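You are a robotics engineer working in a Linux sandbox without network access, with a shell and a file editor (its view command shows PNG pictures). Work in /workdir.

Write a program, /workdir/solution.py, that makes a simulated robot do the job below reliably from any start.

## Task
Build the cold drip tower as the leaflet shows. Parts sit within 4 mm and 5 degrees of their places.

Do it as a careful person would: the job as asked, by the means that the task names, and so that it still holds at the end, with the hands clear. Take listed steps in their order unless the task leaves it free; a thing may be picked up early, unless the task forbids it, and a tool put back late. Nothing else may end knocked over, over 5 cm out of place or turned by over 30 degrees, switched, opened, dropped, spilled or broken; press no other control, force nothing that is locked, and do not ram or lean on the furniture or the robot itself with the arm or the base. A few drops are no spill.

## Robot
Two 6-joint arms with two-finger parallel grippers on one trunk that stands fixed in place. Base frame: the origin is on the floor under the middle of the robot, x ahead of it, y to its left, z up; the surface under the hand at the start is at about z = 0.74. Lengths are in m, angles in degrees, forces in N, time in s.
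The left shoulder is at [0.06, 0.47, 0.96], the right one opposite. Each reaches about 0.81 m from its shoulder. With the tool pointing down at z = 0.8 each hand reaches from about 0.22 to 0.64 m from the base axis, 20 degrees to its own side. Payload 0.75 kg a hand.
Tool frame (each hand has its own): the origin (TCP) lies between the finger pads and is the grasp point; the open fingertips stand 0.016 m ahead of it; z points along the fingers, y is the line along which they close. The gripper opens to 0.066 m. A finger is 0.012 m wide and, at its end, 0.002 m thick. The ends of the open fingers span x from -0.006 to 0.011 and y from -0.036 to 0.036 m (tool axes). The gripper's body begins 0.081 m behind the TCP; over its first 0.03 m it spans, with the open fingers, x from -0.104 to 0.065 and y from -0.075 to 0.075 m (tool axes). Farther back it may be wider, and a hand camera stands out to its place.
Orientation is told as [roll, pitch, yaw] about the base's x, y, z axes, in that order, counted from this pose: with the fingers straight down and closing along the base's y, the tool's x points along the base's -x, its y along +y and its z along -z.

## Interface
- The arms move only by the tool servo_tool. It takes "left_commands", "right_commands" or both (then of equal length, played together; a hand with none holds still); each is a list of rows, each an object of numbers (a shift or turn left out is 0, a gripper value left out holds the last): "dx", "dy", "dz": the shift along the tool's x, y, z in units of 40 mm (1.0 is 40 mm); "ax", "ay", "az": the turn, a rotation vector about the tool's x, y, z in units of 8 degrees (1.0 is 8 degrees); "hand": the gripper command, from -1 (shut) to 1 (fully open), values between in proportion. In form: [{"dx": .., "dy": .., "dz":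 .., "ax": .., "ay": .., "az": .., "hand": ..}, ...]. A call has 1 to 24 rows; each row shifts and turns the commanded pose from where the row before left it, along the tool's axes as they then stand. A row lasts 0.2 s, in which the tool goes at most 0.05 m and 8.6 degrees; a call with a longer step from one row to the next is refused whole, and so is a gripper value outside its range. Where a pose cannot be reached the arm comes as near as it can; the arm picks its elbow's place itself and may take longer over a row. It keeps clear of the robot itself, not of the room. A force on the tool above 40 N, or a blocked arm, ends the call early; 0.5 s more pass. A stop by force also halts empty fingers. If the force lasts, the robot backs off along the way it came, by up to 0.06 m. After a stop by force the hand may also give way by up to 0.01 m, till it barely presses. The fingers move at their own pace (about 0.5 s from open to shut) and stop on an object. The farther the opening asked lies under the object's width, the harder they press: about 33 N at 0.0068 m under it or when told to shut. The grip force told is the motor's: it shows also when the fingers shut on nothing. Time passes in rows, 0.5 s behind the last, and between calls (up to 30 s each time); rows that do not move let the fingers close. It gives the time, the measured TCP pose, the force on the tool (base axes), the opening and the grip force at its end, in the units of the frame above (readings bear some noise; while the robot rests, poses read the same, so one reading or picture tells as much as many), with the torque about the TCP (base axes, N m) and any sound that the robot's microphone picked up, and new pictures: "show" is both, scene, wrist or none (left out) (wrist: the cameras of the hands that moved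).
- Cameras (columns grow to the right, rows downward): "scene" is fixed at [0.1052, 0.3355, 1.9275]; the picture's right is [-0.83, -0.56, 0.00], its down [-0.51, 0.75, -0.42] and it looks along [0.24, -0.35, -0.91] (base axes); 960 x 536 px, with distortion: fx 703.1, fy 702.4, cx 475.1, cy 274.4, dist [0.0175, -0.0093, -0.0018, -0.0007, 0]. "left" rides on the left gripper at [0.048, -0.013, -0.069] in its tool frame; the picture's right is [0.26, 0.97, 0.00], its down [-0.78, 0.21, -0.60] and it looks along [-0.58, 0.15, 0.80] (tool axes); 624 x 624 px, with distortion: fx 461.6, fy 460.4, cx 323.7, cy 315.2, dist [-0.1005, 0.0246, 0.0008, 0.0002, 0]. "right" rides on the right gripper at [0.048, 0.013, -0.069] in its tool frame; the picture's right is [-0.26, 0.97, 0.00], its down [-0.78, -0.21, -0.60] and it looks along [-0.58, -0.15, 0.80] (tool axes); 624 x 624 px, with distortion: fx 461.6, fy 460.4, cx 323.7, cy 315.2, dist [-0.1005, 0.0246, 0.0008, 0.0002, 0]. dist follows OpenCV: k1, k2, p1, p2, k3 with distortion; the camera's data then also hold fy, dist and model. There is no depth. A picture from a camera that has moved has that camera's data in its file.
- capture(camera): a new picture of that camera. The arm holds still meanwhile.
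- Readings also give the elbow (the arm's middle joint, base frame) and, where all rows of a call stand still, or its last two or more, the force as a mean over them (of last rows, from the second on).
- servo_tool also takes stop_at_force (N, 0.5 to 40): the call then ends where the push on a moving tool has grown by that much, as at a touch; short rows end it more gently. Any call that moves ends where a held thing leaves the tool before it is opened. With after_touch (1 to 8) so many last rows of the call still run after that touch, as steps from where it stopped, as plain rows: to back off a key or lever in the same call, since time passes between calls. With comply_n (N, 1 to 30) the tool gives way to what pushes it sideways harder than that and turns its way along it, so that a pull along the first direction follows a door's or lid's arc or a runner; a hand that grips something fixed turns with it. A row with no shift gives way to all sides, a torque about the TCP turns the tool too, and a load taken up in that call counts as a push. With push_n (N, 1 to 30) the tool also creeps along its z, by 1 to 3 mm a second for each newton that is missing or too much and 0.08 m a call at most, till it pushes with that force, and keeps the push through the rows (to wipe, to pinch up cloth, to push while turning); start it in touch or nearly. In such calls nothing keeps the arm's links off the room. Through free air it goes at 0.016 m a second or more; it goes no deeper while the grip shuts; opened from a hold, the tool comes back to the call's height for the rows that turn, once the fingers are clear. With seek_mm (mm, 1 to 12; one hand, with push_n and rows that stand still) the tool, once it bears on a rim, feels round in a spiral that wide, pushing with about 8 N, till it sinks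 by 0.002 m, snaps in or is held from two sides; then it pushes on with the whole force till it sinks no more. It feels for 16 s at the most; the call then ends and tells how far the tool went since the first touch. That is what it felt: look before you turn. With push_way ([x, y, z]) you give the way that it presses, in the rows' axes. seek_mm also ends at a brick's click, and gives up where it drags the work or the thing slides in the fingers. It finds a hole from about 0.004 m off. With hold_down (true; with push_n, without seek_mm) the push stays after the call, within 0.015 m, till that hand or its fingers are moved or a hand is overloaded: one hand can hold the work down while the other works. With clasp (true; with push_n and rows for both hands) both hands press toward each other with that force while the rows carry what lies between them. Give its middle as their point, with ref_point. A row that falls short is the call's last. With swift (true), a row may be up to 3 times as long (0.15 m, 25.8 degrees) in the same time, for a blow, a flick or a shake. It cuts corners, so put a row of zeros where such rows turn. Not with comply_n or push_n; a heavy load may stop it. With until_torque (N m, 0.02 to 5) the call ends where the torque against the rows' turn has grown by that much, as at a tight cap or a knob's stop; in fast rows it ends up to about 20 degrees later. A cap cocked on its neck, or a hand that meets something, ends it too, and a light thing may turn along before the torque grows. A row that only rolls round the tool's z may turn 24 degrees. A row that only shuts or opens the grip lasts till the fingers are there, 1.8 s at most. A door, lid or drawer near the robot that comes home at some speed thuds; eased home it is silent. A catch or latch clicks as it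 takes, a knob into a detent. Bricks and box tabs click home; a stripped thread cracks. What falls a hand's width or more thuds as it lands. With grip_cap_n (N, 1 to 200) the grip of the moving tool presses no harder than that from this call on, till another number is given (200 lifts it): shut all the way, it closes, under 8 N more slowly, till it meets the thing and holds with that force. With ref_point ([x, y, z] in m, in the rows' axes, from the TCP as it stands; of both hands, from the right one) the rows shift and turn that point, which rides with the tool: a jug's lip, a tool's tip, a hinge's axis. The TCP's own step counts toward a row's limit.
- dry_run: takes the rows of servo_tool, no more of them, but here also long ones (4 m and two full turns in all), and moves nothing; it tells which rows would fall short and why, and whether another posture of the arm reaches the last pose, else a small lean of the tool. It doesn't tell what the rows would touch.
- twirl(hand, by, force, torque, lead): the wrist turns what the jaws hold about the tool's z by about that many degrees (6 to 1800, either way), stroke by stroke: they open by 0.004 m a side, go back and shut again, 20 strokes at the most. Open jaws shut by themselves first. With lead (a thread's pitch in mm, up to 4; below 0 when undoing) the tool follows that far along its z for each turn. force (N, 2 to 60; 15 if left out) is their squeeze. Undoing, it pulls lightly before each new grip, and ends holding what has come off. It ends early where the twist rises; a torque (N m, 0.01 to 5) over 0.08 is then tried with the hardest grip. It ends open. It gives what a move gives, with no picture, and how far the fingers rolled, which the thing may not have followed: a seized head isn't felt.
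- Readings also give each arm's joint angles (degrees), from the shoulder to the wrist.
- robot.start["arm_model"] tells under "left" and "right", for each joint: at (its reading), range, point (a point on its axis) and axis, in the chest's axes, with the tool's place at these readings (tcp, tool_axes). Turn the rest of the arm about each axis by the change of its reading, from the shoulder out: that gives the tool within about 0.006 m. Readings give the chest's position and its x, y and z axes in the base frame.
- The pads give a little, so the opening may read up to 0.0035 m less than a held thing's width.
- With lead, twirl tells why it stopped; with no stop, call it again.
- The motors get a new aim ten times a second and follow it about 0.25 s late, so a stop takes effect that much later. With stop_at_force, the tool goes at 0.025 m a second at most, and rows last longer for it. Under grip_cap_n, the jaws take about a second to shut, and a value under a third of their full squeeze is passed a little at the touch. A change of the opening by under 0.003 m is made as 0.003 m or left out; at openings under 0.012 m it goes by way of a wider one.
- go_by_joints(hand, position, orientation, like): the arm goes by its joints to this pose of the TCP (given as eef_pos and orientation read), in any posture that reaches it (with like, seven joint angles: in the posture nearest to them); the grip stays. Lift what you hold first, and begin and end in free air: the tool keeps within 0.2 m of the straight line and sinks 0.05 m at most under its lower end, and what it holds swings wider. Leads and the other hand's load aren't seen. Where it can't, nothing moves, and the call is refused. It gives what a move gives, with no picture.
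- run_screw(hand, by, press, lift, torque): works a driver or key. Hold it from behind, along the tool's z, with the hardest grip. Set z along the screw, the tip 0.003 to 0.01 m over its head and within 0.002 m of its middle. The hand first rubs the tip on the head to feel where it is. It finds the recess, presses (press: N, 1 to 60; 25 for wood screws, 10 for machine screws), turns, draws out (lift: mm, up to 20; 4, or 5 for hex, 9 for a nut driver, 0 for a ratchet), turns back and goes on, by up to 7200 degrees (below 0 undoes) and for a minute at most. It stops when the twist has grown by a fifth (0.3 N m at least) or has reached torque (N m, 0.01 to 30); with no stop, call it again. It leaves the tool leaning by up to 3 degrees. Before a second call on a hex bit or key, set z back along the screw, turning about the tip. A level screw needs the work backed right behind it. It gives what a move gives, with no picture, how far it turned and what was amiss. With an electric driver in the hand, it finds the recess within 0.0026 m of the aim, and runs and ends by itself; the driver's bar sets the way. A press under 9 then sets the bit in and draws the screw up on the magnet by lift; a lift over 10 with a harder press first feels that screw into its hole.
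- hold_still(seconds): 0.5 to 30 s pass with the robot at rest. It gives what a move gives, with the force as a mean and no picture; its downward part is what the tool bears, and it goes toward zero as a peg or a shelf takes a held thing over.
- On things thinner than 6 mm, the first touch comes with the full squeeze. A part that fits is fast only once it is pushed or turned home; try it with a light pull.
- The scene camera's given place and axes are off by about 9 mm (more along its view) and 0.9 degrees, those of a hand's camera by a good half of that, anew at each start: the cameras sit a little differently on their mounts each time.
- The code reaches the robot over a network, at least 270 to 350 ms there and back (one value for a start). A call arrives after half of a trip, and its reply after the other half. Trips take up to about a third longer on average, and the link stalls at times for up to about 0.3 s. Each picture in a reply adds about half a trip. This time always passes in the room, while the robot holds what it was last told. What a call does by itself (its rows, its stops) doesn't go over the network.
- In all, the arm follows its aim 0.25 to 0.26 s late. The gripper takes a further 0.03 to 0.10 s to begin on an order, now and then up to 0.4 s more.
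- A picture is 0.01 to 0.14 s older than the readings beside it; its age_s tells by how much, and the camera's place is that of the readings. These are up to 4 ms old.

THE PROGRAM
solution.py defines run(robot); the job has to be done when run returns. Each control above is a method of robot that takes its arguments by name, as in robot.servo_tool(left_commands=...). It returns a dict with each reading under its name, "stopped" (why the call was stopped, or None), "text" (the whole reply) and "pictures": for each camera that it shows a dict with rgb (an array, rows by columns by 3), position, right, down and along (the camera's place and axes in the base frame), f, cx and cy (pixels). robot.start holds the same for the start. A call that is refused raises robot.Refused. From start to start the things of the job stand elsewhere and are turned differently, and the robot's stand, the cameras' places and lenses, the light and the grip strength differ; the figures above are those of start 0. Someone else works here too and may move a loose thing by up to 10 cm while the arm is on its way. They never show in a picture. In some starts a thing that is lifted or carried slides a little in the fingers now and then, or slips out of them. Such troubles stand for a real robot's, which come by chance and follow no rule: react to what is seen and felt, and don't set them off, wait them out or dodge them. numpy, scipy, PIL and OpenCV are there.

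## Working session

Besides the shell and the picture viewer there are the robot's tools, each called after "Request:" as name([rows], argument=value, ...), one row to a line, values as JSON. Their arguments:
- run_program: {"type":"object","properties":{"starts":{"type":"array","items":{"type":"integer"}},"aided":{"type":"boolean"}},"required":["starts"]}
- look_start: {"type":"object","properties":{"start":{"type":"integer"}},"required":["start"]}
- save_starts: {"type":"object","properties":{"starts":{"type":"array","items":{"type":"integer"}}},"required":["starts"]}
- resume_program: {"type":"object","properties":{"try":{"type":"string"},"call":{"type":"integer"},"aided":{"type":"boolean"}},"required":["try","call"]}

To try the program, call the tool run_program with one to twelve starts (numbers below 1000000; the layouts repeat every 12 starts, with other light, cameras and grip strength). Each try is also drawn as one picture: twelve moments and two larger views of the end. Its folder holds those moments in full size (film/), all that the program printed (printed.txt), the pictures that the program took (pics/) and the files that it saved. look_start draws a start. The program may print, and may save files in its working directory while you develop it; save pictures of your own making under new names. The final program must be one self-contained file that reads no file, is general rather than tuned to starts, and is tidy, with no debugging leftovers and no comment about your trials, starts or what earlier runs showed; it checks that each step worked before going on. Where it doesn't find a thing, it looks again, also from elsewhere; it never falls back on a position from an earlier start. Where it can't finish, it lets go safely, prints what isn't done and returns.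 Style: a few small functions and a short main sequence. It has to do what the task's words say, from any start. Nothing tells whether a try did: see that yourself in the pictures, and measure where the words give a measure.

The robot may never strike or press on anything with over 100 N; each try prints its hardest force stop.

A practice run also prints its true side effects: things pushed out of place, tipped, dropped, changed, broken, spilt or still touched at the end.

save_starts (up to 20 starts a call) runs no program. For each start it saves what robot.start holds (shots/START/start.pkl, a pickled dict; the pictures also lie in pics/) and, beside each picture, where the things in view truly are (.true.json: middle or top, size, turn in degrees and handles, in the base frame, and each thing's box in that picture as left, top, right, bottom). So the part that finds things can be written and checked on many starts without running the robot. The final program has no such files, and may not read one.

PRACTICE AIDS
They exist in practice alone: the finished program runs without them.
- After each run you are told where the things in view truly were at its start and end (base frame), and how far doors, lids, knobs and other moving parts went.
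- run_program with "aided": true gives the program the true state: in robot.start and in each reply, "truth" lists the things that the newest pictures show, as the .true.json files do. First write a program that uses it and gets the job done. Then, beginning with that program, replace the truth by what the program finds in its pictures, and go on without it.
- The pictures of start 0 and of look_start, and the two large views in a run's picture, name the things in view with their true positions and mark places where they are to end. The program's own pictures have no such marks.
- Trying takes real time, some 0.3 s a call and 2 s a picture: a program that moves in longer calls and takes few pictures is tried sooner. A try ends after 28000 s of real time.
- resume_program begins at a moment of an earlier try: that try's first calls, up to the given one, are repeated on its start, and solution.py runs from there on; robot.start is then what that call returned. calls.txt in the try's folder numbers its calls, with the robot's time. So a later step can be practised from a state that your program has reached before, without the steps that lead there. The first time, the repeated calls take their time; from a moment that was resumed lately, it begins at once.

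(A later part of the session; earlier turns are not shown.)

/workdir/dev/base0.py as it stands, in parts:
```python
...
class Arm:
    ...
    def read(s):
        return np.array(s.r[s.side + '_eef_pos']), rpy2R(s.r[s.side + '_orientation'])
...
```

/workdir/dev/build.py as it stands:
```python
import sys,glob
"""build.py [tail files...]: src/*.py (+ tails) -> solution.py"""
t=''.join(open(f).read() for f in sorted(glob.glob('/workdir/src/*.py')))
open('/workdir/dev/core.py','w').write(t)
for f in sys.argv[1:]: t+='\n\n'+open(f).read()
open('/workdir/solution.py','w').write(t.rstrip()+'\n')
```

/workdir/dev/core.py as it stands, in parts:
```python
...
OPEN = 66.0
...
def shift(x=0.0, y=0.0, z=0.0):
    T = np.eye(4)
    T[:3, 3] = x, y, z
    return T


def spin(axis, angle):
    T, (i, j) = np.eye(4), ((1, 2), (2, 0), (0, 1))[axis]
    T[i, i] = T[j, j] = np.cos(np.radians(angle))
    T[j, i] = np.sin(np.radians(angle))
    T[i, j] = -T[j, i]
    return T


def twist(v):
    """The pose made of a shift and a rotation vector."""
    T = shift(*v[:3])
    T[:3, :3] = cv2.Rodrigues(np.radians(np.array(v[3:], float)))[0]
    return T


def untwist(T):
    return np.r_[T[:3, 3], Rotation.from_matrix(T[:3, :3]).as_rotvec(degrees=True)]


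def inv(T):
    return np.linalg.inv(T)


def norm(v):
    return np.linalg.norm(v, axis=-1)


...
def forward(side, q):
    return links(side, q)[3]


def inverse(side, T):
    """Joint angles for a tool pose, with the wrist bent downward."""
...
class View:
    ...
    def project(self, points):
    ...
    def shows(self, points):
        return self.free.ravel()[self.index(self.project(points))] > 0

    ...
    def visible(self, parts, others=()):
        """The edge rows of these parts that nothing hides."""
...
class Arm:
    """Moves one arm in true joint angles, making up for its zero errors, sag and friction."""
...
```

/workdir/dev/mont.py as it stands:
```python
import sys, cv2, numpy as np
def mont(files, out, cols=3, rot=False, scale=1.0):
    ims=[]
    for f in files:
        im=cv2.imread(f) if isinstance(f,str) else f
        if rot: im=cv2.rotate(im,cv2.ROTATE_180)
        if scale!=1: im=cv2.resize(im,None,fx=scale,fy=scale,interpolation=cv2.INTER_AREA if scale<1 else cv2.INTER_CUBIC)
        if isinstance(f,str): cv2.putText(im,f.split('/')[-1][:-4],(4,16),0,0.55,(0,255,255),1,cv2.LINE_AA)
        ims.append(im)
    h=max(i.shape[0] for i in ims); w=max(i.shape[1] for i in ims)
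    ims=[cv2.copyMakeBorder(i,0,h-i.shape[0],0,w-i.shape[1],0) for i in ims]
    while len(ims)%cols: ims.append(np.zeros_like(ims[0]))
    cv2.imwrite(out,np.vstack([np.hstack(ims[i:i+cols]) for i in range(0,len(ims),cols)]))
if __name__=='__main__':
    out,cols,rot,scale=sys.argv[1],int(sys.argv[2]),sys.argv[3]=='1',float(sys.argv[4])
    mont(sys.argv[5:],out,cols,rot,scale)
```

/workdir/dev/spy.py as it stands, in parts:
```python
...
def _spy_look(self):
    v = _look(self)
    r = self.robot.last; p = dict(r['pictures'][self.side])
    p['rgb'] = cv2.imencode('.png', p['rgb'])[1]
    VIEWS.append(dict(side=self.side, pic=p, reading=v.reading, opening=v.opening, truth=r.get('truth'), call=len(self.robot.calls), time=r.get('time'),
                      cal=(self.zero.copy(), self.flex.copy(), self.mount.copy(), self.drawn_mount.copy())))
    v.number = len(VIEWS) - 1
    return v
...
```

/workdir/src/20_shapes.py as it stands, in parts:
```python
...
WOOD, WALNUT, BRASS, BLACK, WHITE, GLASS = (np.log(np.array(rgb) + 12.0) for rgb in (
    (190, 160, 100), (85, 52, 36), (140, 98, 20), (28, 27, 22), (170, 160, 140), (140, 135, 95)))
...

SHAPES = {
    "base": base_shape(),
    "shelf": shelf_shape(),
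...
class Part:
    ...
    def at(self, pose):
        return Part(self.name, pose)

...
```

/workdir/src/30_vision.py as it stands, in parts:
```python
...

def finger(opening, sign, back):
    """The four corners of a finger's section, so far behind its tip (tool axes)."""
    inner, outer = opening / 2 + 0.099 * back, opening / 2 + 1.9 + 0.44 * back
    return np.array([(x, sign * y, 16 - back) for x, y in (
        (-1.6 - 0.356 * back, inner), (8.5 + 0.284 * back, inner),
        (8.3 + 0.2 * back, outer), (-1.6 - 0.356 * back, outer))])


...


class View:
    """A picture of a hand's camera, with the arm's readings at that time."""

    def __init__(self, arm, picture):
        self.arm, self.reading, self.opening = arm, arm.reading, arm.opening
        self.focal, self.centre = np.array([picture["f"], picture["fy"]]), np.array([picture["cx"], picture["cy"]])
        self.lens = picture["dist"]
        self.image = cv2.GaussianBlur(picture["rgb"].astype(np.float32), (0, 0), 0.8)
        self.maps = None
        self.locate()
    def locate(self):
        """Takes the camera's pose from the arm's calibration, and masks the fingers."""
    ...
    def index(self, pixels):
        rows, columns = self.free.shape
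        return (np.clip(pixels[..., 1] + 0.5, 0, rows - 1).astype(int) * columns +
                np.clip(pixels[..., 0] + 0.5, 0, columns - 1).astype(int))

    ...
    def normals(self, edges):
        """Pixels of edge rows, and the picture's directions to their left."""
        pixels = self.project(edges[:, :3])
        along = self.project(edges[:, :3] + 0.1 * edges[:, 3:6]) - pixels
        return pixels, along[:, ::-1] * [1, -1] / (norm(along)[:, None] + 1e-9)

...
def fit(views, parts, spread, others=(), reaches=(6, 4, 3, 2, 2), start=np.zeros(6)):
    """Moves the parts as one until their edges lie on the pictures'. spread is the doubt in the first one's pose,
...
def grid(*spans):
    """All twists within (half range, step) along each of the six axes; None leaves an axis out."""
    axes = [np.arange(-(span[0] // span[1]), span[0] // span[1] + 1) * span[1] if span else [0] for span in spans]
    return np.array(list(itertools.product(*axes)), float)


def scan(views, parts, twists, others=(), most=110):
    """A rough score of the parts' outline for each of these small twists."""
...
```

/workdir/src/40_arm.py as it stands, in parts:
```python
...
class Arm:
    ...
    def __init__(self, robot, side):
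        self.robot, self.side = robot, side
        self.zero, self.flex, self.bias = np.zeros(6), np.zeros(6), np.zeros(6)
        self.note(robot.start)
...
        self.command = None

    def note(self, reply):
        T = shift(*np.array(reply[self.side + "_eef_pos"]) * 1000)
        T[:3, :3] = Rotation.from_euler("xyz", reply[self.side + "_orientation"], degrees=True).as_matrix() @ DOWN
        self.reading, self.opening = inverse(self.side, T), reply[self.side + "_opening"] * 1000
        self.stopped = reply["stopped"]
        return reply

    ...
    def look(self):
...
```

```bash
cd /workdir; python3 - <<'E'
import re
s=open('src/40_arm.py').read()
s=s.replace('''        picture = robot.start["pictures"][side]
        camera = shift(*np.array(picture["position"]) * 1000)
        camera[:3, :3] = np.array([picture["right"], picture["down"], picture["along"]]).T
        self.mount = self.drawn_mount = twist(untwist(inv(forward(side, self.reading)) @ camera))
''','''        self.mount = self.drawn_mount = inv(forward(side, self.reading)) @ camera_pose(robot.start["pictures"][side])
''')
s=s.replace('''        reply = self.note(self.robot.capture(camera=self.side))
        return View(self, reply["pictures"][self.side])
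''','''        picture = self.robot.capture(camera=self.side)["pictures"][self.side]
        self.reading = inverse(self.side, camera_pose(picture) @ inv(self.drawn_mount))
        return View(self, picture)
''')
open('src/40_arm.py','w').write(s)
s=open('src/30_vision.py').read()
s=s.replace('''class View:
''','''def camera_pose(picture):
    T = shift(*np.array(picture["position"]) * 1000)
    T[:3, :3] = np.array([picture["right"], picture["down"], picture["along"]]).T
    return twist(untwist(T))


class View:
''')
open('src/30_vision.py','w').write(s)
s=open('dev/spy.py').read()
s=s.replace("time=r['time']","time=r.get('time')")
open('dev/spy.py','w').write(s)
E
python3 dev/build.py dev/spy.py dev/t_collect.py
```

```text
(no output)
```

Request:
run_program(starts=[9,7,4], aided=true)

```text
start 9: the program ran to its end; ended at 324 s after 183 calls; force stops 0; side effects: none; picture: runs/008_start9/film.png
truly, at the start (base frame, m): tower base middle [0.5, -0.008, 0.758], turned -94.0 degrees; walnut pillar middle [0.574, 0.306, 0.815], turned 91.0 degrees; walnut pillar middle [0.575, 0.25, 0.815], turned 91.0 degrees; walnut pillar middle [0.577, 0.194, 0.815], turned 91.0 degrees; walnut pillar middle [0.63, 0.307, 0.815], turned 91.0 degrees; walnut pillar middle [0.631, 0.251, 0.815], turned 91.0 degrees; walnut pillar middle [0.633, 0.195, 0.815], turned 91.0 degrees; walnut shelf middle [0.368, 0.176, 0.746], turned -99.0 degrees; walnut shelf middle [0.422, 0.369, 0.746], turned 31.0 degrees; glass carafe middle [0.323, -0.142, 0.782], turned -11.0 degrees; grounds chamber middle [0.312, -0.039, 0.778], turned 5.0 degrees; white filter middle [0.654, -0.279, 0.774], turned 33.0 degrees; water flask middle [0.461, -0.186, 0.785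], turned 46.0 degrees; flask lid middle [0.419, -0.345, 0.755], turned 16.0 degrees
truly, at the end (base frame, m): tower base middle [0.5, -0.008, 0.758], turned -94.0 degrees; walnut pillar middle [0.574, 0.306, 0.815], turned 91.0 degrees; walnut pillar middle [0.575, 0.25, 0.815], turned 91.0 degrees; walnut pillar middle [0.577, 0.194, 0.815], turned 91.0 degrees; walnut pillar middle [0.63, 0.307, 0.815], turned 91.0 degrees; walnut pillar middle [0.631, 0.251, 0.815], turned 91.0 degrees; walnut pillar middle [0.633, 0.195, 0.815], turned 91.0 degrees; walnut shelf middle [0.368, 0.176, 0.746], turned -99.0 degrees; walnut shelf middle [0.422, 0.369, 0.746], turned 31.0 degrees; glass carafe middle [0.323, -0.142, 0.782], turned -11.0 degrees; grounds chamber middle [0.312, -0.039, 0.778], turned 5.0 degrees; white filter middle [0.654, -0.279, 0.774], turned 33.0 degrees; water flask middle [0.461, -0.186, 0.785], turned 46.0 degrees; flask lid middle [0.419, -0.345, 0.755], turned 16.0 degrees; roast sign middle [0.545, -0.615, 0.813], turned 0.0 degrees; sign holder middle [0.545, -0.615, 0.751], turned 0.0 degrees
.18 -0.14  0.03 -0.24 -0.05  0.61]
flask lid err [-0.2 -1.  -0.5 -0.2  0.2  0. ] settled 0.37 in 1 bias [ 0.07 -0.12 -0.02 -0.12  0.04  0.35]
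flask lid err [-0.2 -0.8 -1.4  0.1  0.1 -0.2] settled -1.00 in 0 bias [ 0.05  0.02 -0.22 -0.16  0.19  0.2 ]
flask lid err [ 3.   1.1 -1.1 -0.3  0.7 -0.3] settled -1.00 in 0 bias [ 0.06 -0.01 -0.37  0.    0.44  0.11]
flask lid err [ 1.  -2.8 -0.7  0.1  0.4 -0.5] settled 1.00 in 8 bias [ 0.22 -0.36 -0.16  0.69  0.04 -0.75]
white filter err [-0.9 -2.7  1.3  0.1  0.1  0.2] settled -1.00 in 0 bias [ 0.14 -0.35  0.08  0.37  0.01 -0.43]
white filter err [ 0.1 -1.4 -0.4  0.3  0.3  0.1] settled -1.00 in 0 bias [ 0.12 -0.32  0.01  0.05  0.08 -0.16]
grounds chamber err [-0.   0.7  0.2  0.2  0.2  0.2] settled -1.00 in 0 bias [ 0.18 -0.17 -0.06  0.05  0.05  0.05]
grounds chamber err [ 0.7 -0.3  0.5  0.1 -0.1  0. ] settled -1.00 in 0 bias [ 0.18 -0.11 -0.18  0.05  0.12  0.05]
base err [ 0.4 -2.2  2.2  0.   0.1  0.1] settled 0.71 in 5 bias [-0.03  0.1  -0.06  0.07  0.04 -0.01]
base err [-0.   1.6 -0.1  0.2 -0.2 -0.3] settled 0.52 in 5 bias [-0.01  0.03 -0.3  -0.03 -0.02 -0.09]
base err [1.3 0.3 1.7 0.  0.5 0.1] settled -1.00 in 0 bias [-0.01 -0.   -0.1  -0.06 -0.   -0.05]
base err [ 0.9  0.3 -0.2 -0.2  0.1 -0.4] settled -1.00 in 0 bias [-0.   -0.06 -0.02  0.02 -0.05 -0.2 ]
base err [ 0.5 -1.4  0.9  0.   0.3  0.4] settled -1.00 in 0 bias [-0.06 -0.01 -0.04  0.02  0.06 -0.08]
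base err [ 0.   1.1  0.6 -0.1  0.  -0.1] settled -1.00 in 0 bias [-0.06  0.03 -0.06  0.02  0.04 -0.1 ]
base err [ 0.7  1.3 -1.3 -0.1 -0.1 -0.2] settled -1.00 in 0 bias [ 0.03 -0.01 -0.08 -0.04  0.08 -0.08]
base err [ 0.9 -0.5  0.4 -0.2 -0.1  0. ] settled 0.59 in 1 bias [-0.04 -0.04  0.09  0.02 -0.02 -0.17]
base err [-2.9  0.1 -1.2  0.2 -0.3  0.1] settled 0.64 in 4 bias [ 0.   -0.05  0.01 -0.14  0.01  0.08]
walnut shelf err [ 0.7  0.2 -1.1  0.  -0.3 -0.4] settled -1.00 in 0 bias [-0.05 -0.1   0.05 -0.   -0.04  0.08]
walnut shelf err [ 0.5  1.6 -0.1 -0.4  0.1 -0.1] settled -1.00 in 0 bias [-0.06 -0.03 -0.01  0.11 -0.12  0.01]
walnut shelf err [ 1.8  1.6  0.6 -0.1  0.2 -0.1] settled -1.00 in 0 bias [-0.05 -0.09 -0.18 -0.05  0.16  0.08]
walnut shelf err [-0.3 -0.2  1.2 -0.  -0.  -0.2] settled -1.00 in 0 bias [-0.13 -0.06 -0.06 -0.11  0.07  0.01]
walnut pillar err [ 0.4  1.2  0.9 -0.3  0.1 -0.4] settled -1.00 in 0 bias [-0.07 -0.11  0.04 -0.2   0.05  0.02]
walnut pillar err [-0.1 -1.2  0.3 -0.   0.2  0.1] settled -1.00 in 0 bias [-0.1  -0.12 -0.07 -0.07  0.12  0.05]

start 7: the program ran to its end; ended at 300 s after 170 calls; force stops 0; side effects: none; picture: runs/008_start7/film.png
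truly, at the start (base frame, m): tower base middle [0.464, 0.02, 0.758], turned -108.0 degrees; walnut pillar middle [0.493, 0.337, 0.815], turned 105.0 degrees; walnut pillar middle [0.507, 0.283, 0.815], turned 105.0 degrees; walnut pillar middle [0.521, 0.229, 0.815], turned 105.0 degrees; walnut pillar middle [0.547, 0.351, 0.815], turned 105.0 degrees; walnut pillar middle [0.561, 0.297, 0.815], turned 105.0 degrees; walnut pillar middle [0.575, 0.243, 0.815], turned 105.0 degrees; walnut shelf middle [0.356, 0.215, 0.746], turned -90.0 degrees; walnut shelf middle [0.325, 0.366, 0.746], turned 178.0 degrees; glass carafe middle [0.303, -0.017, 0.782], turned -2.0 degrees; grounds chamber middle [0.284, -0.156, 0.778], turned 71.0 degrees; white filter middle [0.41, -0.169, 0.774], turned -30.0 degrees; water flask middle [0.481, -0.29, 0.785], turned -5.0 degrees; flask lid middle [0.611, -0.258, 0.755], turned -116.0 degrees; peg board middle [0.534, 0.29, 0.751], turned -75.0 degrees
truly, at the end (base frame, m): tower base middle [0.464, 0.02, 0.758], turned -108.0 degrees; walnut pillar middle [0.493, 0.337, 0.815], turned 105.0 degrees; walnut pillar middle [0.507, 0.283, 0.815], turned 105.0 degrees; walnut pillar middle [0.521, 0.229, 0.815], turned 105.0 degrees; walnut pillar middle [0.547, 0.351, 0.815], turned 105.0 degrees; walnut pillar middle [0.561, 0.297, 0.815], turned 105.0 degrees; walnut pillar middle [0.575, 0.243, 0.815], turned 105.0 degrees; walnut shelf middle [0.356, 0.215, 0.746], turned -90.0 degrees; walnut shelf middle [0.325, 0.366, 0.746], turned 178.0 degrees; glass carafe middle [0.303, -0.017, 0.782], turned -2.0 degrees; grounds chamber middle [0.284, -0.156, 0.778], turned 71.0 degrees; white filter middle [0.41, -0.169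, 0.774], turned -30.0 degrees; water flask middle [0.481, -0.29, 0.785], turned -5.0 degrees; flask lid middle [0.611, -0.258, 0.755], turned -116.0 degrees; roast sign middle [0.495, -0.565, 0.813], turned 0.0 degrees; black-labelled bean jar middle [0.415, -0.645, 0.775], turned -90.0 degrees
.2   0.24 -0.07 -0.1 ]
water flask err [-0.6  1.   0.7 -0.4 -0.2 -0.1] settled 0.58 in 1 bias [ 0.03  0.06  0.06  0.19  0.11 -0.08]
flask lid err [ 0.  -0.6 -0.4  0.  -0.   0.4] settled 0.73 in 0 bias [ 0.01  0.07  0.11  0.33 -0.02 -0.16]
white filter err [ 0.6 -1.  -1.8  0.2 -0.1  0.4] settled -1.00 in 0 bias [ 0.04  0.09 -0.    0.27 -0.1  -0.07]
white filter err [-1.2 -0.6 -0.1  0.   0.1  0.1] settled -1.00 in 0 bias [ 0.04  0.07 -0.14  0.2   0.06  0.05]
white filter err [-0.1 -1.9  0.3  0.4  0.1  0.1] settled -1.00 in 0 bias [ 0.02  0.04 -0.05 -0.06  0.16  0.16]
grounds chamber err [-1.9 -0.7 -0.2  0.1 -0.1  0.2] settled 0.88 in 6 bias [ 0.1   0.13 -0.27  0.12  0.04  0.13]
grounds chamber err [ 1.4 -0.8 -0.7  0.3 -0.1  0.1] settled 0.24 in 6 bias [ 0.1   0.14 -0.24  0.2  -0.04 -0.03]
grounds chamber err [-1.7 -0.5 -0.   0.2 -0.1 -0. ] settled 0.42 in 3 bias [ 0.24  0.15 -0.08  0.23 -0.03  0.12]
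base err [ 0.8 -2.  -0.3  0.1  0.4  0.1] settled 0.38 in 3 bias [-0.11  0.2  -0.73  0.02  0.36 -0.04]
base err [ 2.7  0.7  0.5 -0.  -0.3 -0. ] settled -1.00 in 0 bias [-0.04 -0.07 -0.41  0.    0.04  0.02]
base err [ 2.1  1.3  3.5 -0.2  0.7  0.2] settled 0.76 in 2 bias [-0.02 -0.08 -0.1   0.05  0.08  0.15]
base err [-2.1  0.7 -0.8 -0.2  0.1 -0.2] settled 0.65 in 1 bias [-0.06  0.03 -0.38  0.02  0.17  0.07]
base err [ 0.6 -1.2  4.1  0.   0.4 -0.3] settled -1.00 in 0 bias [-0.09 -0.07 -0.06  0.   -0.09 -0.11]
base err [ 0.7  0.6 -1.3 -0.2 -0.1  0. ] settled -1.00 in 0 bias [-0.09 -0.07 -0.02  0.09 -0.05 -0.11]
base err [-1.  -0.6 -1.   0.1  0.1 -0.1] settled -1.00 in 0 bias [-0.13 -0.15 -0.06  0.36  0.02 -0.43]
base err [ 0.6  0.4  1.4  0.2  0.1 -0.1] settled -1.00 in 0 bias [-0.07 -0.02 -0.06  0.21  0.1  -0.28]
base err [ 0.9 -2.6 -0.1  0.1 -0.  -0.2] settled 0.15 in 8 bias [ 0.02  0.09  0.02 -0.19  0.06  0.1 ]
walnut shelf err [-0.6  1.2 -1.8 -0.2  0.  -0. ] settled -1.00 in 0 bias [ 0.14 -0.05  0.24 -0.26 -0.06  0.14]
walnut shelf err [-1.2  0.2 -0.3 -0.  -0.5 -0.1] settled -1.00 in 0 bias [ 0.09 -0.04  0.13 -0.26 -0.1   0.19]
walnut shelf err [ 0.5  3.4 -0.1  0.1 -0.2  0.4] settled -1.00 in 0 bias [ 0.06 -0.04  0.03 -0.18 -0.1   0.09]
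walnut shelf err [ 0.8 -1.7  0.6  0.  -0.  -0.2] settled -1.00 in 0 bias [ 0.06 -0.12  0.03  0.01 -0.08 -0.12]
walnut pillar err [-0.3  0.4 -0.1  0.  -0.  -0. ] settled 0.50 in 0 bias [ 0.08 -0.17  0.28 -0.05 -0.2  -0.08]
walnut pillar err [-0.2 -0.5  0.7  0.2 -0.   0.2] settled 0.52 in 2 bias [ 0.06 -0.05  0.07 -0.03 -0.1  -0.11]

start 4: the program ran to its end; ended at 293 s after 157 calls; force stops 0; side effects: none; picture: runs/008_start4/film.png
truly, at the start (base frame, m): tower base middle [0.524, -0.029, 0.758], turned -85.0 degrees; walnut pillar middle [0.564, 0.349, 0.815], turned 95.0 degrees; walnut pillar middle [0.569, 0.293, 0.815], turned 95.0 degrees; walnut pillar middle [0.573, 0.238, 0.815], turned 95.0 degrees; walnut pillar middle [0.62, 0.354, 0.815], turned 95.0 degrees; walnut pillar middle [0.625, 0.298, 0.815], turned 95.0 degrees; walnut pillar middle [0.629, 0.242, 0.815], turned 95.0 degrees; walnut shelf middle [0.362, 0.154, 0.746], turned -93.0 degrees; walnut shelf middle [0.427, 0.329, 0.746], turned 18.0 degrees; glass carafe middle [0.403, -0.183, 0.782], turned -94.0 degrees; grounds chamber middle [0.308, -0.2, 0.778], turned 169.0 degrees; white filter middle [0.529, -0.373, 0.774], turned 70.0 degrees; water flask middle [0.533, -0.203, 0.785], turned -166.0 degrees; flask lid middle [0.646, -0.328, 0.755], turned -140.0 degrees
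truly, at the end (base frame, m): tower base middle [0.524, -0.029, 0.758], turned -85.0 degrees; walnut pillar middle [0.564, 0.349, 0.815], turned 95.0 degrees; walnut pillar middle [0.569, 0.293, 0.815], turned 95.0 degrees; walnut pillar middle [0.573, 0.238, 0.815], turned 95.0 degrees; walnut pillar middle [0.62, 0.354, 0.815], turned 95.0 degrees; walnut pillar middle [0.625, 0.298, 0.815], turned 95.0 degrees; walnut pillar middle [0.629, 0.242, 0.815], turned 95.0 degrees; walnut shelf middle [0.362, 0.154, 0.746], turned -93.0 degrees; walnut shelf middle [0.427, 0.329, 0.746], turned 18.0 degrees; glass carafe middle [0.403, -0.183, 0.782], turned -94.0 degrees; grounds chamber middle [0.308, -0.2, 0.778], turned 169.0 degrees; white filter middle [0.529, -0.373, 0.774], turned 70.0 degrees; water flask middle [0.533, -0.203, 0.785], turned -166.0 degrees; flask lid middle [0.646, -0.328, 0.755], turned -140.0 degrees; roast sign middle [0.545, -0.615, 0.813], turned 0.0 degrees; black-labelled bean jar middle [0.465, -0.695, 0.775], turned -90.0 degrees
 -0.09  0.01  0.08]
water flask err [-0.4  1.3 -2.8 -0.3 -0.1  0. ] settled -1.00 in 0 bias [ 0.03  0.09 -0.1  -0.12  0.11  0.08]
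water flask err [-0.2 -0.  -0.9  0.  -0.2  0. ] settled 0.94 in 0 bias [-0.05  0.05 -0.1  -0.12  0.07 -0.02]
white filter err [ 1.3  1.3 -1.7  0.   0.   0.2] settled 0.48 in 8 bias [ 0.09  0.06 -0.11 -0.09  0.05  0.13]
white filter err [-1.2  0.   0.6  0.2 -0.1 -0.3] settled -1.00 in 0 bias [-0.07  0.05 -0.17  0.02  0.05  0.13]
white filter err [-1.3  0.7  1.3  0.  -0.  -0.4] settled -1.00 in 0 bias [ 0.04  0.12 -0.26 -0.06 -0.03  0.28]
grounds chamber err [ 1.1 -2.1 -0.2  0.1  0.2 -0.2] settled 0.38 in 4 bias [-0.26  0.21 -0.3   0.03  0.08 -0.14]
grounds chamber err [-0.8  0.2  0.4 -0.3 -0.2 -0.3] settled -1.00 in 0 bias [-0.11  0.23 -0.35 -0.05  0.16  0.04]
grounds chamber err [ 1.   1.7 -1.3 -0.3 -0.1 -0.1] settled -1.00 in 0 bias [ 0.06  0.23 -0.36 -0.03  0.04  0.14]
base err [ 1.4 -3.   0.8  0.  -0.1 -0. ] settled -1.00 in 0 bias [-0.09 -0.28  0.32  0.   -0.32 -0.11]
base err [-0.7  1.4  0.3  0.1 -0.  -0. ] settled 0.54 in 4 bias [ 0.1  -0.25  0.05 -0.05 -0.2   0.16]
base err [ 0.5  0.2  1.4  0.4  0.2 -0.5] settled -1.00 in 0 bias [ 0.15 -0.09 -0.14 -0.05  0.01  0.02]
base err [-0.5 -1.7 -0.3  0.1  0.1 -0.1] settled 0.74 in 1 bias [ 0.08 -0.09 -0.2  -0.08  0.12 -0.11]
base err [ 0.8 -0.5  0.5 -0.   0.1  0.3] settled -1.00 in 0 bias [ 0.06 -0.11 -0.11 -0.08  0.09 -0.03]
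base err [ 1.1 -0.9  1.6  0.3  0.1 -0.1] settled 0.90 in 3 bias [ 0.1  -0.05 -0.48 -0.1   0.27 -0.04]
base err [ 1.2 -3.2  1.   0.2  0.2  0. ] settled -1.00 in 0 bias [ 0.05 -0.15 -0.17 -0.07  0.13 -0.02]
base err [ 1.7 -0.8  0.9  0.1  0.2 -0.1] settled -1.00 in 0 bias [ 0.07 -0.15 -0.17 -0.03  0.08 -0.  ]
base err [ 0.9 -0.  -0.  -0.1  0.3  0.1] settled 0.24 in 6 bias [ 0.04 -0.15 -0.06 -0.04 -0.02 -0.04]
walnut shelf err [ 1.5  0.3  1.2  0.3  0.3 -0.2] settled 0.75 in 4 bias [ 0.01 -0.01 -0.12 -0.08  0.03 -0.02]
walnut shelf err [ 0.  -1.6 -1.   0.3  0.   0.3] settled 0.54 in 1 bias [-0.11  0.02 -0.26  0.05  0.15 -0.29]
walnut shelf err [-0.5  0.2 -0.7 -0.1 -0.   0.3] settled -1.00 in 0 bias [-0.22  0.03 -0.29  0.08  0.24 -0.21]
walnut shelf err [ 1.6 -2.7  0.6 -0.2 -0.  -0.3] settled 0.52 in 2 bias [-0.06 -0.13  0.16 -0.19  0.06 -0.08]
walnut pillar err [ 0.2  0.8  0.8 -0.1  0.1  0. ] settled -1.00 in 0 bias [-0.1  -0.28  0.43 -0.23 -0.09 -0.11]
walnut pillar err [-0.2 -1.6 -1.2  0.1 -0.   0.1] settled -1.00 in 0 bias [-0.05 -0.1   0.2  -0.17 -0.07 -0.06]
```

```bash
cd /workdir; cat > dev/lib.py <<'E'
"""offline helpers: load logs as View objects"""
import sys, pickle, glob
sys.path.insert(0,'/workdir/dev')
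import core
from core import *
from mont import mont
class FakeArm:
    def __init__(s, side, cal):
        s.side=side; s.zero,s.flex,s.mount,s.drawn_mount=[np.array(c) for c in cal[:4]]
    true_joints=Arm.true_joints
def load(run):
    V,calls=pickle.load(open(glob.glob(f'/workdir/runs/{run}*/log.pkl')[0],'rb'))[:2]
    arms={}; out=[]
    for i,d in enumerate(V):
        arm=arms.setdefault(d['side'],FakeArm(d['side'],d['cal']))
        arm.reading,arm.opening=d['reading'],d['opening']
        p=dict(d['pic']); p['rgb']=cv2.imdecode(p['rgb'],1)
        v=View(arm,p); v.rgb=p['rgb']; v.tag=d.get('tag'); v.truth=d['truth']; v.number=i; v.d=d
        out.append(v)
    return arms,out,calls
def truth(views):
    T={}
    for v in views:
        for t in v.truth or []:
            if 'centre' not in t: continue
            c=np.array(t['centre'])*1000
            L=T.setdefault(t['name'],[])
            if not any(norm(c-o[0])<20 for o in L): L.append((c,t['yaw'],t))
    return T
def draw(v,parts=(),scale=1,others=(),rot=True,crop=None,mask=False,col=(0,255,0)):
    im=cv2.resize(v.rgb[...,::-1],None,fx=scale,fy=scale,interpolation=cv2.INTER_CUBIC)
    if mask: im=(im*(0.6+0.4*cv2.resize(v.free,None,fx=scale,fy=scale,interpolation=cv2.INTER_NEAREST))[...,None]).astype(np.uint8)
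    for part in parts:
        e=v.visible([part],[p for p in list(parts)+list(others) if p is not part])
        e=e[v.shows(e[:,:3])]
        for p in (v.project(e[:,:3])+.5)*scale-.5:
            cv2.circle(im,(int(p[0]*16),int(p[1]*16)),12,col,-1,cv2.LINE_AA,4)
    if crop is not None:
        c=((v.project(np.array(crop[0],float))+.5)*scale).astype(int); h=int(crop[1]*scale)
        im=cv2.copyMakeBorder(im,h,h,h,h,0); c=np.clip(c,0,624*scale).astype(int); im=im[c[1]:c[1]+2*h,c[0]:c[0]+2*h]
    im=np.ascontiguousarray(im[::-1,::-1] if rot else im)
    cv2.putText(im,f'{getattr(v,"number","")} {getattr(v,"tag","") or ""}',(3,14),0,.5,(0,255,255),1,cv2.LINE_AA)
    return im
E
python3 - <<'E'
import sys; sys.path.insert(0,'dev')
from lib import *
for r in ('008_start9','008_start7','008_start4'):
    arms,V,calls=load(r)
    print(r,[(v.number,v.arm.side[0],v.tag[-6:]) for v in V if v.tag!='base'])
    print([c for c in calls if c[0]=='capture'][0][2].keys())
arms,V,calls=load('008_start9')
mont([draw(v) for v in V if v.tag!='base' and v.arm.side=='right'][:16],'v/a.png',4,scale=.72)
E
```

```text
008_start9 [(9, 'r', 'carafe'), (10, 'r', 'carafe'), (11, 'r', 'carafe'), (12, 'r', ' flask'), (13, 'r', ' flask'), (14, 'r', ' flask'), (15, 'r', 'sk lid'), (16, 'r', 'sk lid'), (17, 'r', 'sk lid'), (18, 'r', 'sk lid'), (19, 'r', 'filter'), (20, 'r', 'filter'), (21, 'r', 'hamber'), (22, 'r', 'hamber'), (32, 'l', ' shelf'), (33, 'l', ' shelf'), (34, 'l', ' shelf'), (35, 'l', ' shelf'), (36, 'l', 'pillar'), (37, 'l', 'pillar')]
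dict_keys(['stopped', 'taken', 'truth'])
008_start7 [(9, 'r', 'carafe'), (10, 'r', 'carafe'), (11, 'r', ' flask'), (12, 'r', ' flask'), (13, 'r', ' flask'), (14, 'r', 'sk lid'), (15, 'r', 'filter'), (16, 'r', 'filter'), (17, 'r', 'filter'), (18, 'r', 'hamber'), (19, 'r', 'hamber'), (20, 'r', 'hamber'), (30, 'l', ' shelf'), (31, 'l', ' shelf'), (32, 'l', ' shelf'), (33, 'l', ' shelf'), (34, 'l', 'pillar'), (35, 'l', 'pillar')]
dict_keys(['stopped', 'taken', 'truth'])
008_start4 [(9, 'r', 'carafe'), (10, 'r', 'carafe'), (11, 'r', 'carafe'), (12, 'r', ' flask'), (13, 'r', ' flask'), (14, 'r', 'filter'), (15, 'r', 'filter'), (16, 'r', 'filter'), (17, 'r', 'hamber'), (18, 'r', 'hamber'), (19, 'r', 'hamber'), (29, 'l', ' shelf'), (30, 'l', ' shelf'), (31, 'l', ' shelf'), (32, 'l', ' shelf'), (33, 'l', 'pillar'), (34, 'l', 'pillar')]
dict_keys(['stopped', 'taken', 'truth'])
```

View /workdir/v/a.png

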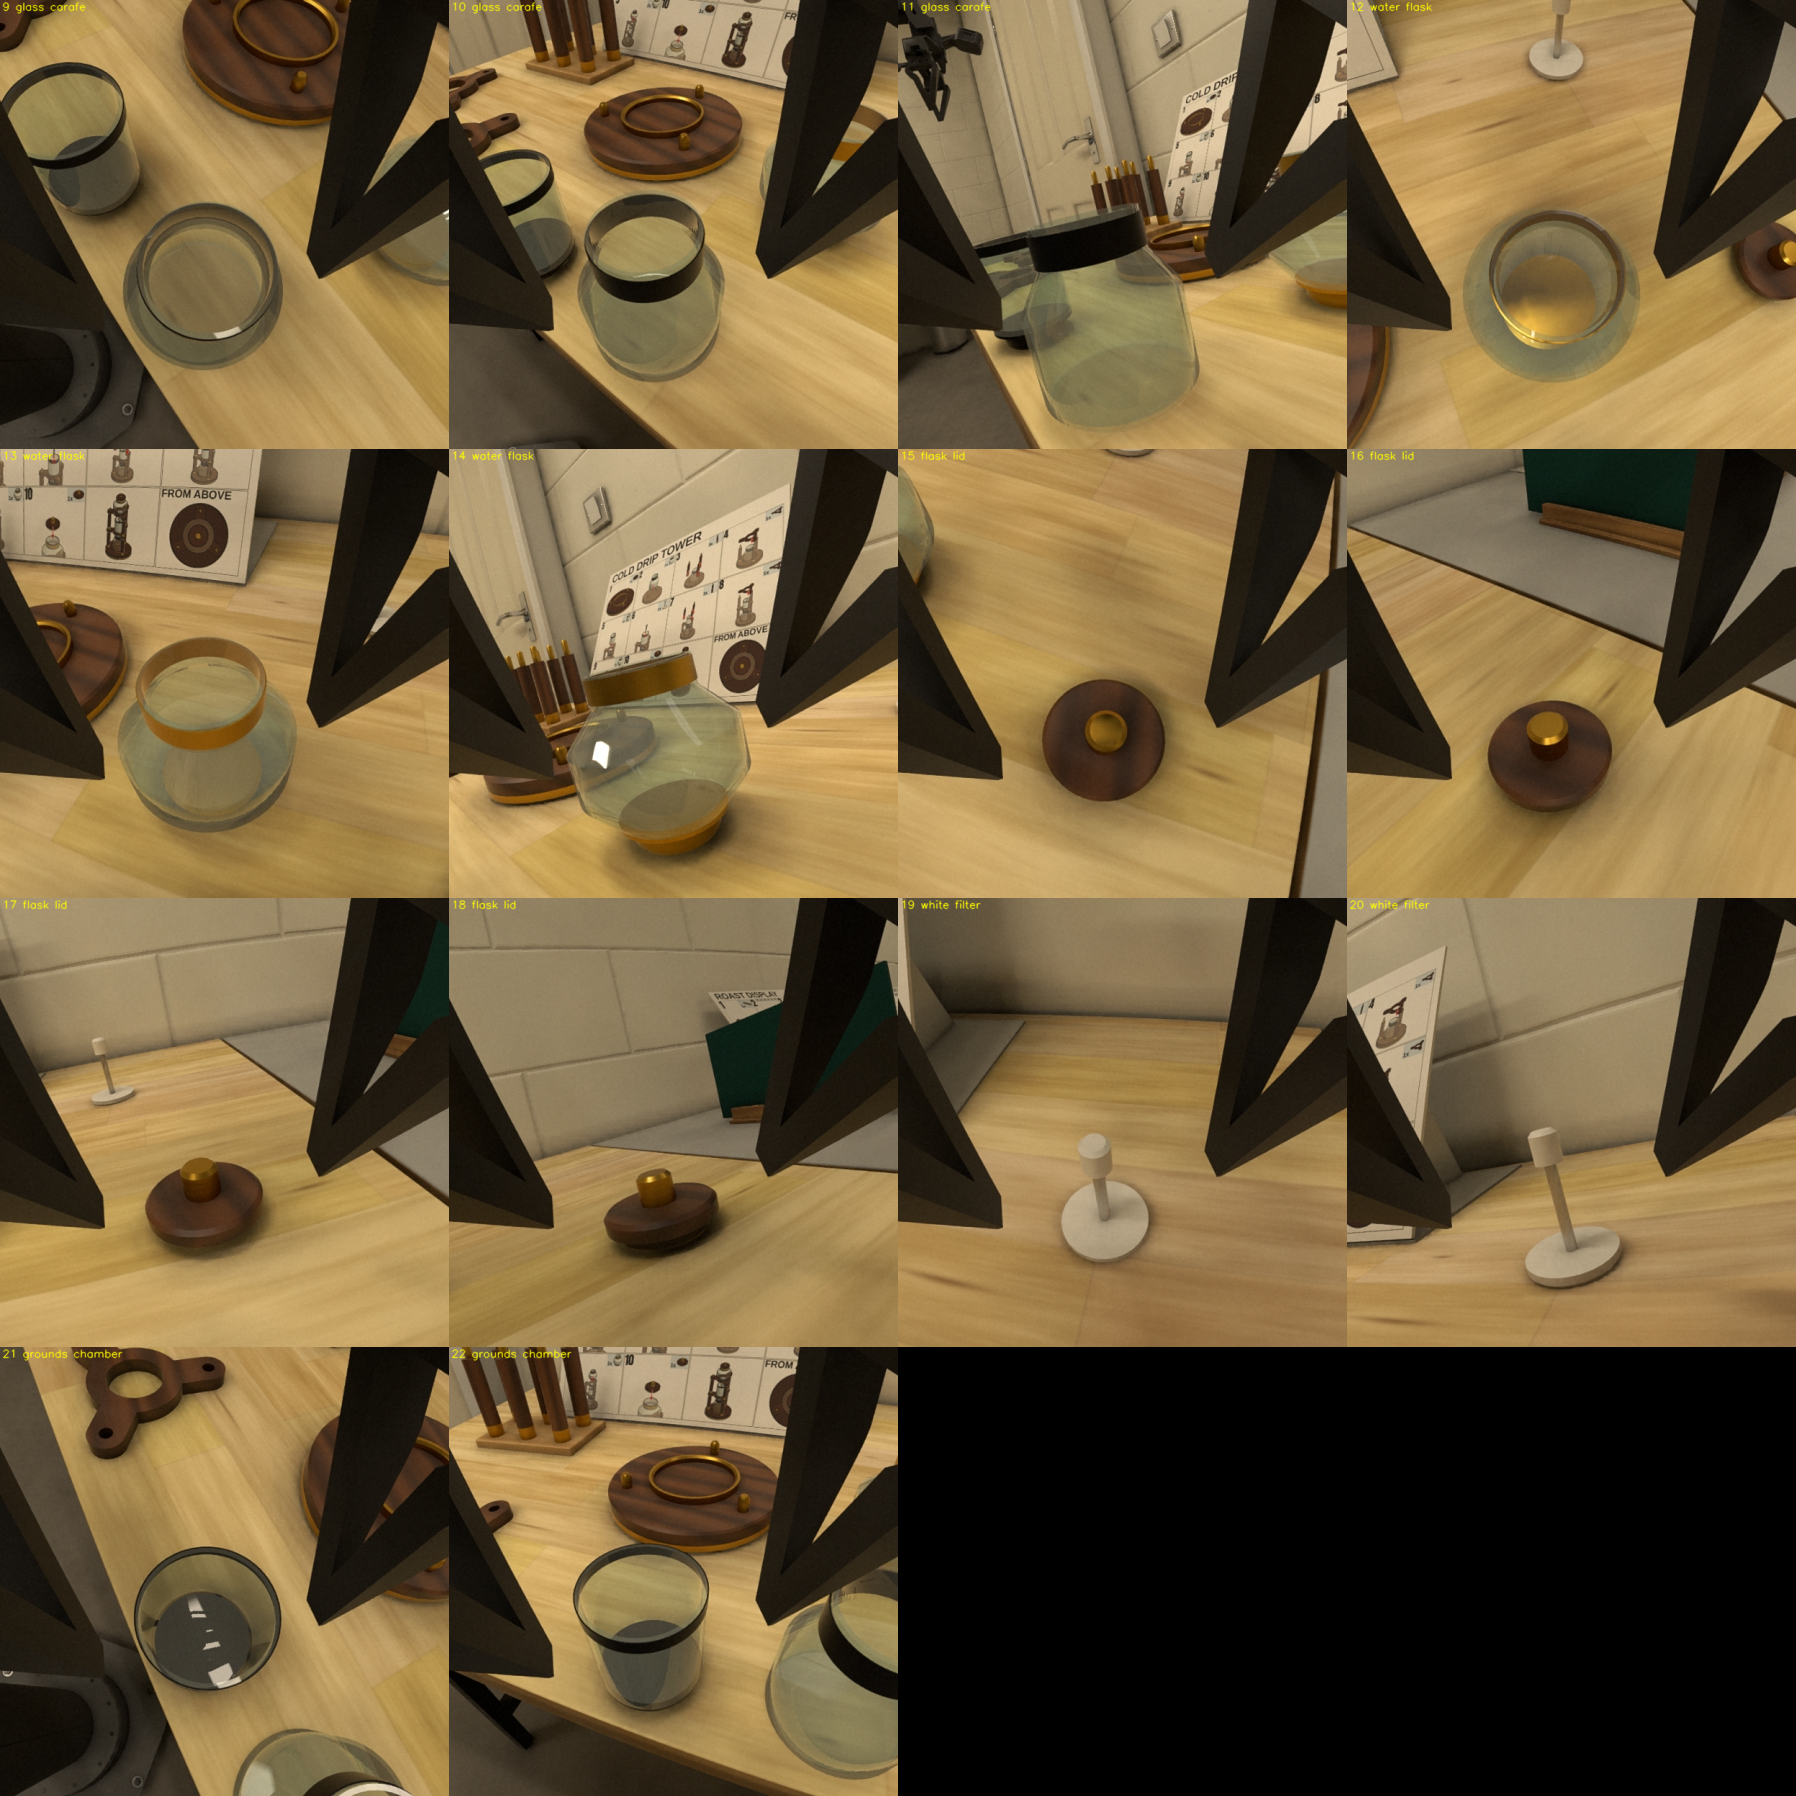

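```bash
cd /workdir; cat dev/geo_finger.py; cat dev/kinfit.py
```

```text
import sys; sys.path.insert(0,'dev')
from fit0 import *; from mont import mont
exec(open('dev/base0.py').read())
np.set_printoptions(linewidth=200,suppress=True)
names='xa xb sa sb t0 ts yin sin xa2 xb2 sa2 sb2'.split()
G=np.array([-4,6,300,300,2,350,0,0,0,0,0,0])/1000
def verts(G,op,sg,L=.03):
    xa,xb,sa,sb,t0,ts,yin,si,xa2,xb2,sa2,sb2=G
    return np.array([[x,sg*(op/2+y),.016-s] for s in (0,L) for y,xs in ((yin+si*s,(xa-sa*s,xb+sb*s)),(yin+t0+ts*s,(xa+xa2-(sa+sa2)*s,xb+xb2+(sb+sb2)*s))) for x in xs])
def layout(v,G):
    out=[]
    for sg in (-1,1):
        h=cv2.convexHull(v.project(verts(G,v.op,sg)).astype(np.float32),returnPoints=False)[:,0]
        for a,b in zip(h,np.roll(h,1)):
            if min(a,b)<4:
                V=verts(G,v.op,sg); n=int(np.linalg.norm(v.project(V[a])-v.project(V[b]))/5)
                out+=[(sg,a,b,t) for t in (np.arange(n)+.5)/max(n,1)]
    return np.array(out)
def model(v,G,L):
    V=np.array([verts(G,v.op,-1),verts(G,v.op,1)]); k=(L[:,0]>0).astype(int); a=V[k,L[:,1].astype(int)]; b=V[k,L[:,2].astype(int)]
    return a+(b-a)*L[:,3:],b-a
def nominal(side):
    s=1 if side=='right' else -1
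    A=np.array([[-.2556*s,.9668,0],[-.776,-.2055*s,-.5963],[-.5765,-.1524*s,.8027]]).T; u,_,vt=np.linalg.svd(A)
    return np.array([.0482,.0129*s,-.0698]),u@vt
cams=[]
for run in ('runs/006_start7','runs/006_start3'):
    log,pics=pickle.load(open(run+'/log.pkl','rb'))
    for sd in ('right','left'):
        Vs=[]
        for side,op,pic,r in pics[:12]:
            if op<.01 or side!=sd: continue
            v=View(pic); v.op=op; v.c0,v.A0=nominal(side); v.c,v.A=v.c0.copy(),v.A0.copy(); Vs.append(v)
        cams.append(Vs)
X=np.zeros((len(cams),6))
def setcam(v,x): v.c=v.c0+x[:3]; v.A=Rot.from_rotvec(x[3:]).as_matrix()@v.A0
for i,Vs in enumerate(cams):
    best=[]
    for d in np.mgrid[-8:9:1,-8:9:1,-8:9:2].reshape(3,-1).T/1000:
        s=0
        for v in Vs[:3:2]:
            if not hasattr(v,'P'):
                v.P,T=model(v,G,layout(v,G)); uv=v.project(v.P); t=v.project(v.P+1e-3*T)-uv; v.n=(t/np.linalg.norm(t,axis=1,keepdims=True))[:,::-1]*[1,-1]; v.g=np.log(cv2.GaussianBlur(v.img[...,0],(0,0),2)+20)
            uv=v.project(v.P-d); s+=(v.sample((uv-5*v.n)[None],v.g)-v.sample((uv+5*v.n)[None],v.g)).mean()
        best.append((abs(s),tuple(d)))
    X[i,:3]=max(best)[1]; print(max(best))
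for reach in (16,12,9,6,4,3,2,2):
    data=[]
    for i,Vs in enumerate(cams):
        for v in Vs:
            setcam(v,X[i]); L=layout(v,G); P,T=model(v,G,L); q,n,w=v.edges(P,T/np.linalg.norm(T,axis=1,keepdims=True),reach); data.append((i,v,L,q,n,w))
    def f(z):
        g=z[:12]; x=z[12:].reshape(-1,6); out=[x[:,:3].ravel()/.003*2,x[:,3:].ravel()/.006*2,g[8:10]/.001,g[10:]/.05,g[6:7]/.0005]
        for i,v,L,q,n,w in data:
            setcam(v,x[i]); out.append(w*((v.project(model(v,g,L)[0])-q)*n).sum(1))
        return np.concatenate(out)
    r=least_squares(f,np.r_[G,X.ravel()],loss='soft_l1',f_scale=max(.4,reach/6),x_scale='jac',max_nfev=12); G=r.x[:12]; X=r.x[12:].reshape(-1,6); f(r.x)
    print(reach,np.median(abs(r.fun)).round(2),dict(zip(names,(G*1000).round(1).tolist())))
print(X[:,:3]*1000,np.degrees(X[:,3:]))
mont([draw(v,model(v,G,layout(v,G))[0],1,crop=False)[150:480] for Vs in cams[:2] for v in Vs[:4:1]][::1][:6],'v/a.png',3)
import sys; sys.path.insert(0,'dev')
from fit0 import *
exec(open('dev/base0.py').read())
np.set_printoptions(linewidth=200,suppress=True)
D=pickle.load(open('v/kin.pkl','rb'))
def chain(side,q):
    h,q2,q4,q5,q6,q7=np.radians(q); S=SH[side]
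    Z=lambda a:Rot.from_rotvec([0,0,a]).as_matrix(); Y=lambda a:Rot.from_rotvec([0,a,0]).as_matrix()
    R1=Z(h); R2=R1@Y(q2); E=S+R2@[.05955,0,.3]; R3=R2@Y(q4); W=E+R3@[0,0,.3]; R4=R3@Z(q5); R5=R4@Y(q6); R6=R5@Z(q7)
    pts=np.array([S,S,E,W,W,W]); ax=np.array([R1[:,2],R1[:,1],R1[:,1],R3[:,2],R4[:,1],R5[:,2]])
    return pts,ax,W+R6[:,2]*.2,R6
def torques(pts,ax,p,R):
    S,E,W=pts[0],pts[2],pts[3]
    m=[((S+E)/2+.2*(E-S),.8,1),((E+W)/2,.6,2),(W+.09*R[:,2]-.012*R[:,0],.9,5)]
    return np.array([sum(np.dot(ax[j],np.cross(c-pts[j],[0,0,-9.8*w])) for c,w,k in m if k>=j) for j in range(6)])
for run in sorted(set(d['run'] for d in D)):
  for side in ('right','left'):
    E=[d for d in D if d['run']==run and d['side']==side and d['good']>.86]
    for d in E:
        d['pts'],d['ax'],p,R=chain(side,d['q']); d['tau']=torques(d['pts'],d['ax'],p,R)
        d['dr']=Rot.from_matrix(d['A']@d['A0'].T).as_rotvec()
        d['dt']=d['c']+d['A']@d['A0'].T@(d['b']-d['c0'])-d['b']   # error at the base
    def design(d,use):
        tw=lambda w,pt:np.r_[w,np.cross(w,d['b']-pt)]
        J=np.array([tw(d['ax'][j],d['pts'][j]) for j in range(6)]).T
        cols=[];pri=[]
        cols+=list(J.T*np.pi/180); pri+=[1.5]*6
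        cols+=[tw(d['R'][:,k],d['c0'])*np.pi/180 for k in range(3)]; pri+=[.5]*3
        cols+=[np.r_[0,0,0,d['R'][:,k]]/1000 for k in range(3)]; pri+=[4]*3
        cols+=[np.r_[0,0,0,np.eye(3)[k]]/1000 for k in range(3)]+[tw(np.eye(3)[2],d['b'])*np.pi/180]; pri+=[.4,.4,.3,.4]
        if 'flex' in use: cols+=[J[:,j]*d['tau'][j]*np.pi/180 for j in range(1,6)]; pri+=[.3,.5,2,2,10]
        if 'play' in use: cols+=[J[:,j]*np.tanh(d['tau'][j]/.03)*np.pi/180 for j in range(3,6)]; pri+=[1]*3
        if 'gain' in use: cols+=[J[:,j]*d['q'][j]/100*np.pi/180 for j in range(6)]; pri+=[1]*6
        if 'tool' in use: cols+=[tw(k,d['p'])*np.pi/180 for k in np.eye(3)]; pri+=[2]*3
        return np.array(cols).T,np.array(pri)
    W=np.r_[[1/np.radians(.1)]*3,[1/.0003]*3]
    for use in ([],['flex'],['flex','play'],['flex','play','gain'],['flex','play','tool']):
        X=np.vstack([design(d,use)[0]*W[:,None] for d in E]); y=np.concatenate([np.r_[d['dr'],d['dt']]*W for d in E]); pri=design(E[0],use)[1]
        x=np.linalg.solve(X.T@X+np.diag(pri**-2.),X.T@y); r=((y-X@x).reshape(-1,6)/W)
        print(run,side,len(E),use,'rms deg',np.degrees(r[:,:3].std(0)).round(2),'mm',(r[:,3:].std(0)*1000).round(2)); 
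        if use in (['flex'],['flex','play']): print('     off',x[:6].round(2),'mrot',x[6:9].round(2),'mpos',x[9:12].round(1),'base',x[12:16].round(1),'rest',x[16:].round(2))
```

```bash
cd /workdir; python3 - <<'E'
s=open('src/30_vision.py').read()
i=s.index('def finger(');j=s.index('def camera_pose')
fing=s[i:j]; s=s[:i]+s[j:]
open('src/30_vision.py','w').write(s)
s=open('src/20_shapes.py').read()
s=s.replace('SHAPES = {\n',fing+'''class Fingers(Shape):
    """The outline of the open fingers' ends (tool axes)."""

    def edges(self, eye):
        found = []
        for sign in (-1, 1):
            corners = np.vstack([finger(OPEN, sign, back) for back in (0, 30)])
            sight = corners - eye
            hull = cv2.convexHull(np.float32(sight[:, :2] / sight[:, 2:]), returnPoints=False)[:, 0]
            for i, j in zip(hull, np.roll(hull, 1)):
                step = corners[j] - corners[i]
                if min(i, j) < 4:
                    found += [np.r_[corners[i] + step * t / norm(step), step / norm(step), BLACK - WOOD]
                              for t in np.arange(0.5, norm(step) - 0.3)]
        return np.array(found)


SHAPES = {
    "fingers": Fingers([(0, 0, 0, 0, 0, 0, 0)]),
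''')
open('src/20_shapes.py','w').write(s)
E
python3 dev/build.py; cat > dev/t1.py <<'E'
from lib import *
import time
np.set_printoptions(linewidth=200,suppress=True,precision=2)
arms,V,calls=load('008_start9'); T=truth(V)
# polarity check
v=V[0]; v.camera=v.arm.mount; v.free[:]=1
f=Part('fingers',np.eye(4))
t=time.time()
tw=grid((11,.7),(11,.7),(10,2),None,None,None); s=scan([v],[f],tw); print(len(tw),time.time()-t,s.max(),tw[s.argmax()])
p,m,n=fit([v],[f],[5,5,5,.5,.5,.5],reaches=(10,7,4,3,2,2),start=tw[s.argmax()]); print(untwist(p),m,n)
def polarity(v,part):
    e=v.visible([part]); e=e[v.shows(e[:,:3])]; px,nn=v.normals(e)
    L=np.log(v.image+12).reshape(-1,3)
    d=L[v.index(px+3*nn)]-L[v.index(px-3*nn)]
    ok=abs(e[:,8])>.25
    return np.mean(np.sign(d[ok,2])==np.sign(e[ok,8]))
print('finger pol',polarity(v,f.at(p)))
ims=[draw(v,[f.at(p)])]
v.locate()
c,yaw,_=T['tower base'][0]
b=Part('base',shift(c[0],c[1],740)@spin(Z,yaw+90))
for v in V[:5]:
    t=time.time();tw=grid((40,1.5),(40,1.5),(20,5),None,None,None); s=scan([v],[b],tw); print(len(tw),time.time()-t,s.max(),tw[s.argmax()])
    p,m,n=fit([v],[b],[20,20,20,4,4,5],reaches=(10,7,4,3,2,2),start=tw[s.argmax()]); print(untwist(inv(b.pose)@p),m,n,polarity(v,b.at(p)),time.time()-t)
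    ims.append(draw(v,[b.at(p)],mask=True))
mont(ims,'v/a.png',3)
E
cd dev; python3 t1.py 2>&1 | tail -20; mv v/a.png ../v/ 2>/dev/null; cd ..; sed -i "s#'v/a.png'#'/workdir/v/a.png'#" dev/t1.py; python3 dev/t1.py >/dev/null
```

```text
10571 0.402815580368042 0.6922740005092946 [1.4 2.1 6.  0.  0.  0. ]
[ 1.64  2.42  7.27 -0.13  0.48  0.65] 0.9853112246889574 154
finger pol 0.9675324675324676
25281 0.2503657341003418 0.591832045949693 [-6. 15. -5.  0.  0.  0.]
[-4.13 14.76 -3.22  0.39 -0.32  3.23] 0.7179410433445204 293 0.7386363636363636 0.2947368621826172
25281 0.4400045871734619 0.6384475439660401 [ -6.    4.5 -10.    0.    0.    0. ]
[-6.46  1.32 -4.8   0.25 -0.75  3.09] 0.7919553528061715 291 0.7773584905660378 0.4878354072570801
25281 0.48794984817504883 0.6108043217286915 [-6. 12. -5.  0.  0.  0.]
[-5.07 12.53 -3.54  0.09 -0.32  3.19] 0.7130235522034212 292 0.7689393939393939 0.535393476486206
25281 0.4438025951385498 0.612404961984794 [-6.  10.5 -5.   0.   0.   0. ]
[-6.49  9.49 -3.48  0.38 -0.65  3.41] 0.7744535694941949 293 0.7518796992481203 0.4910774230957031
25281 0.4458041191101074 0.6176550620248099 [ -4.5  10.5 -10.    0.    0.    0. ]
[-6.38  5.92 -3.84  0.03 -1.24  2.83] 0.7535563600041248 291 0.7938931297709924 0.49271297454833984
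```

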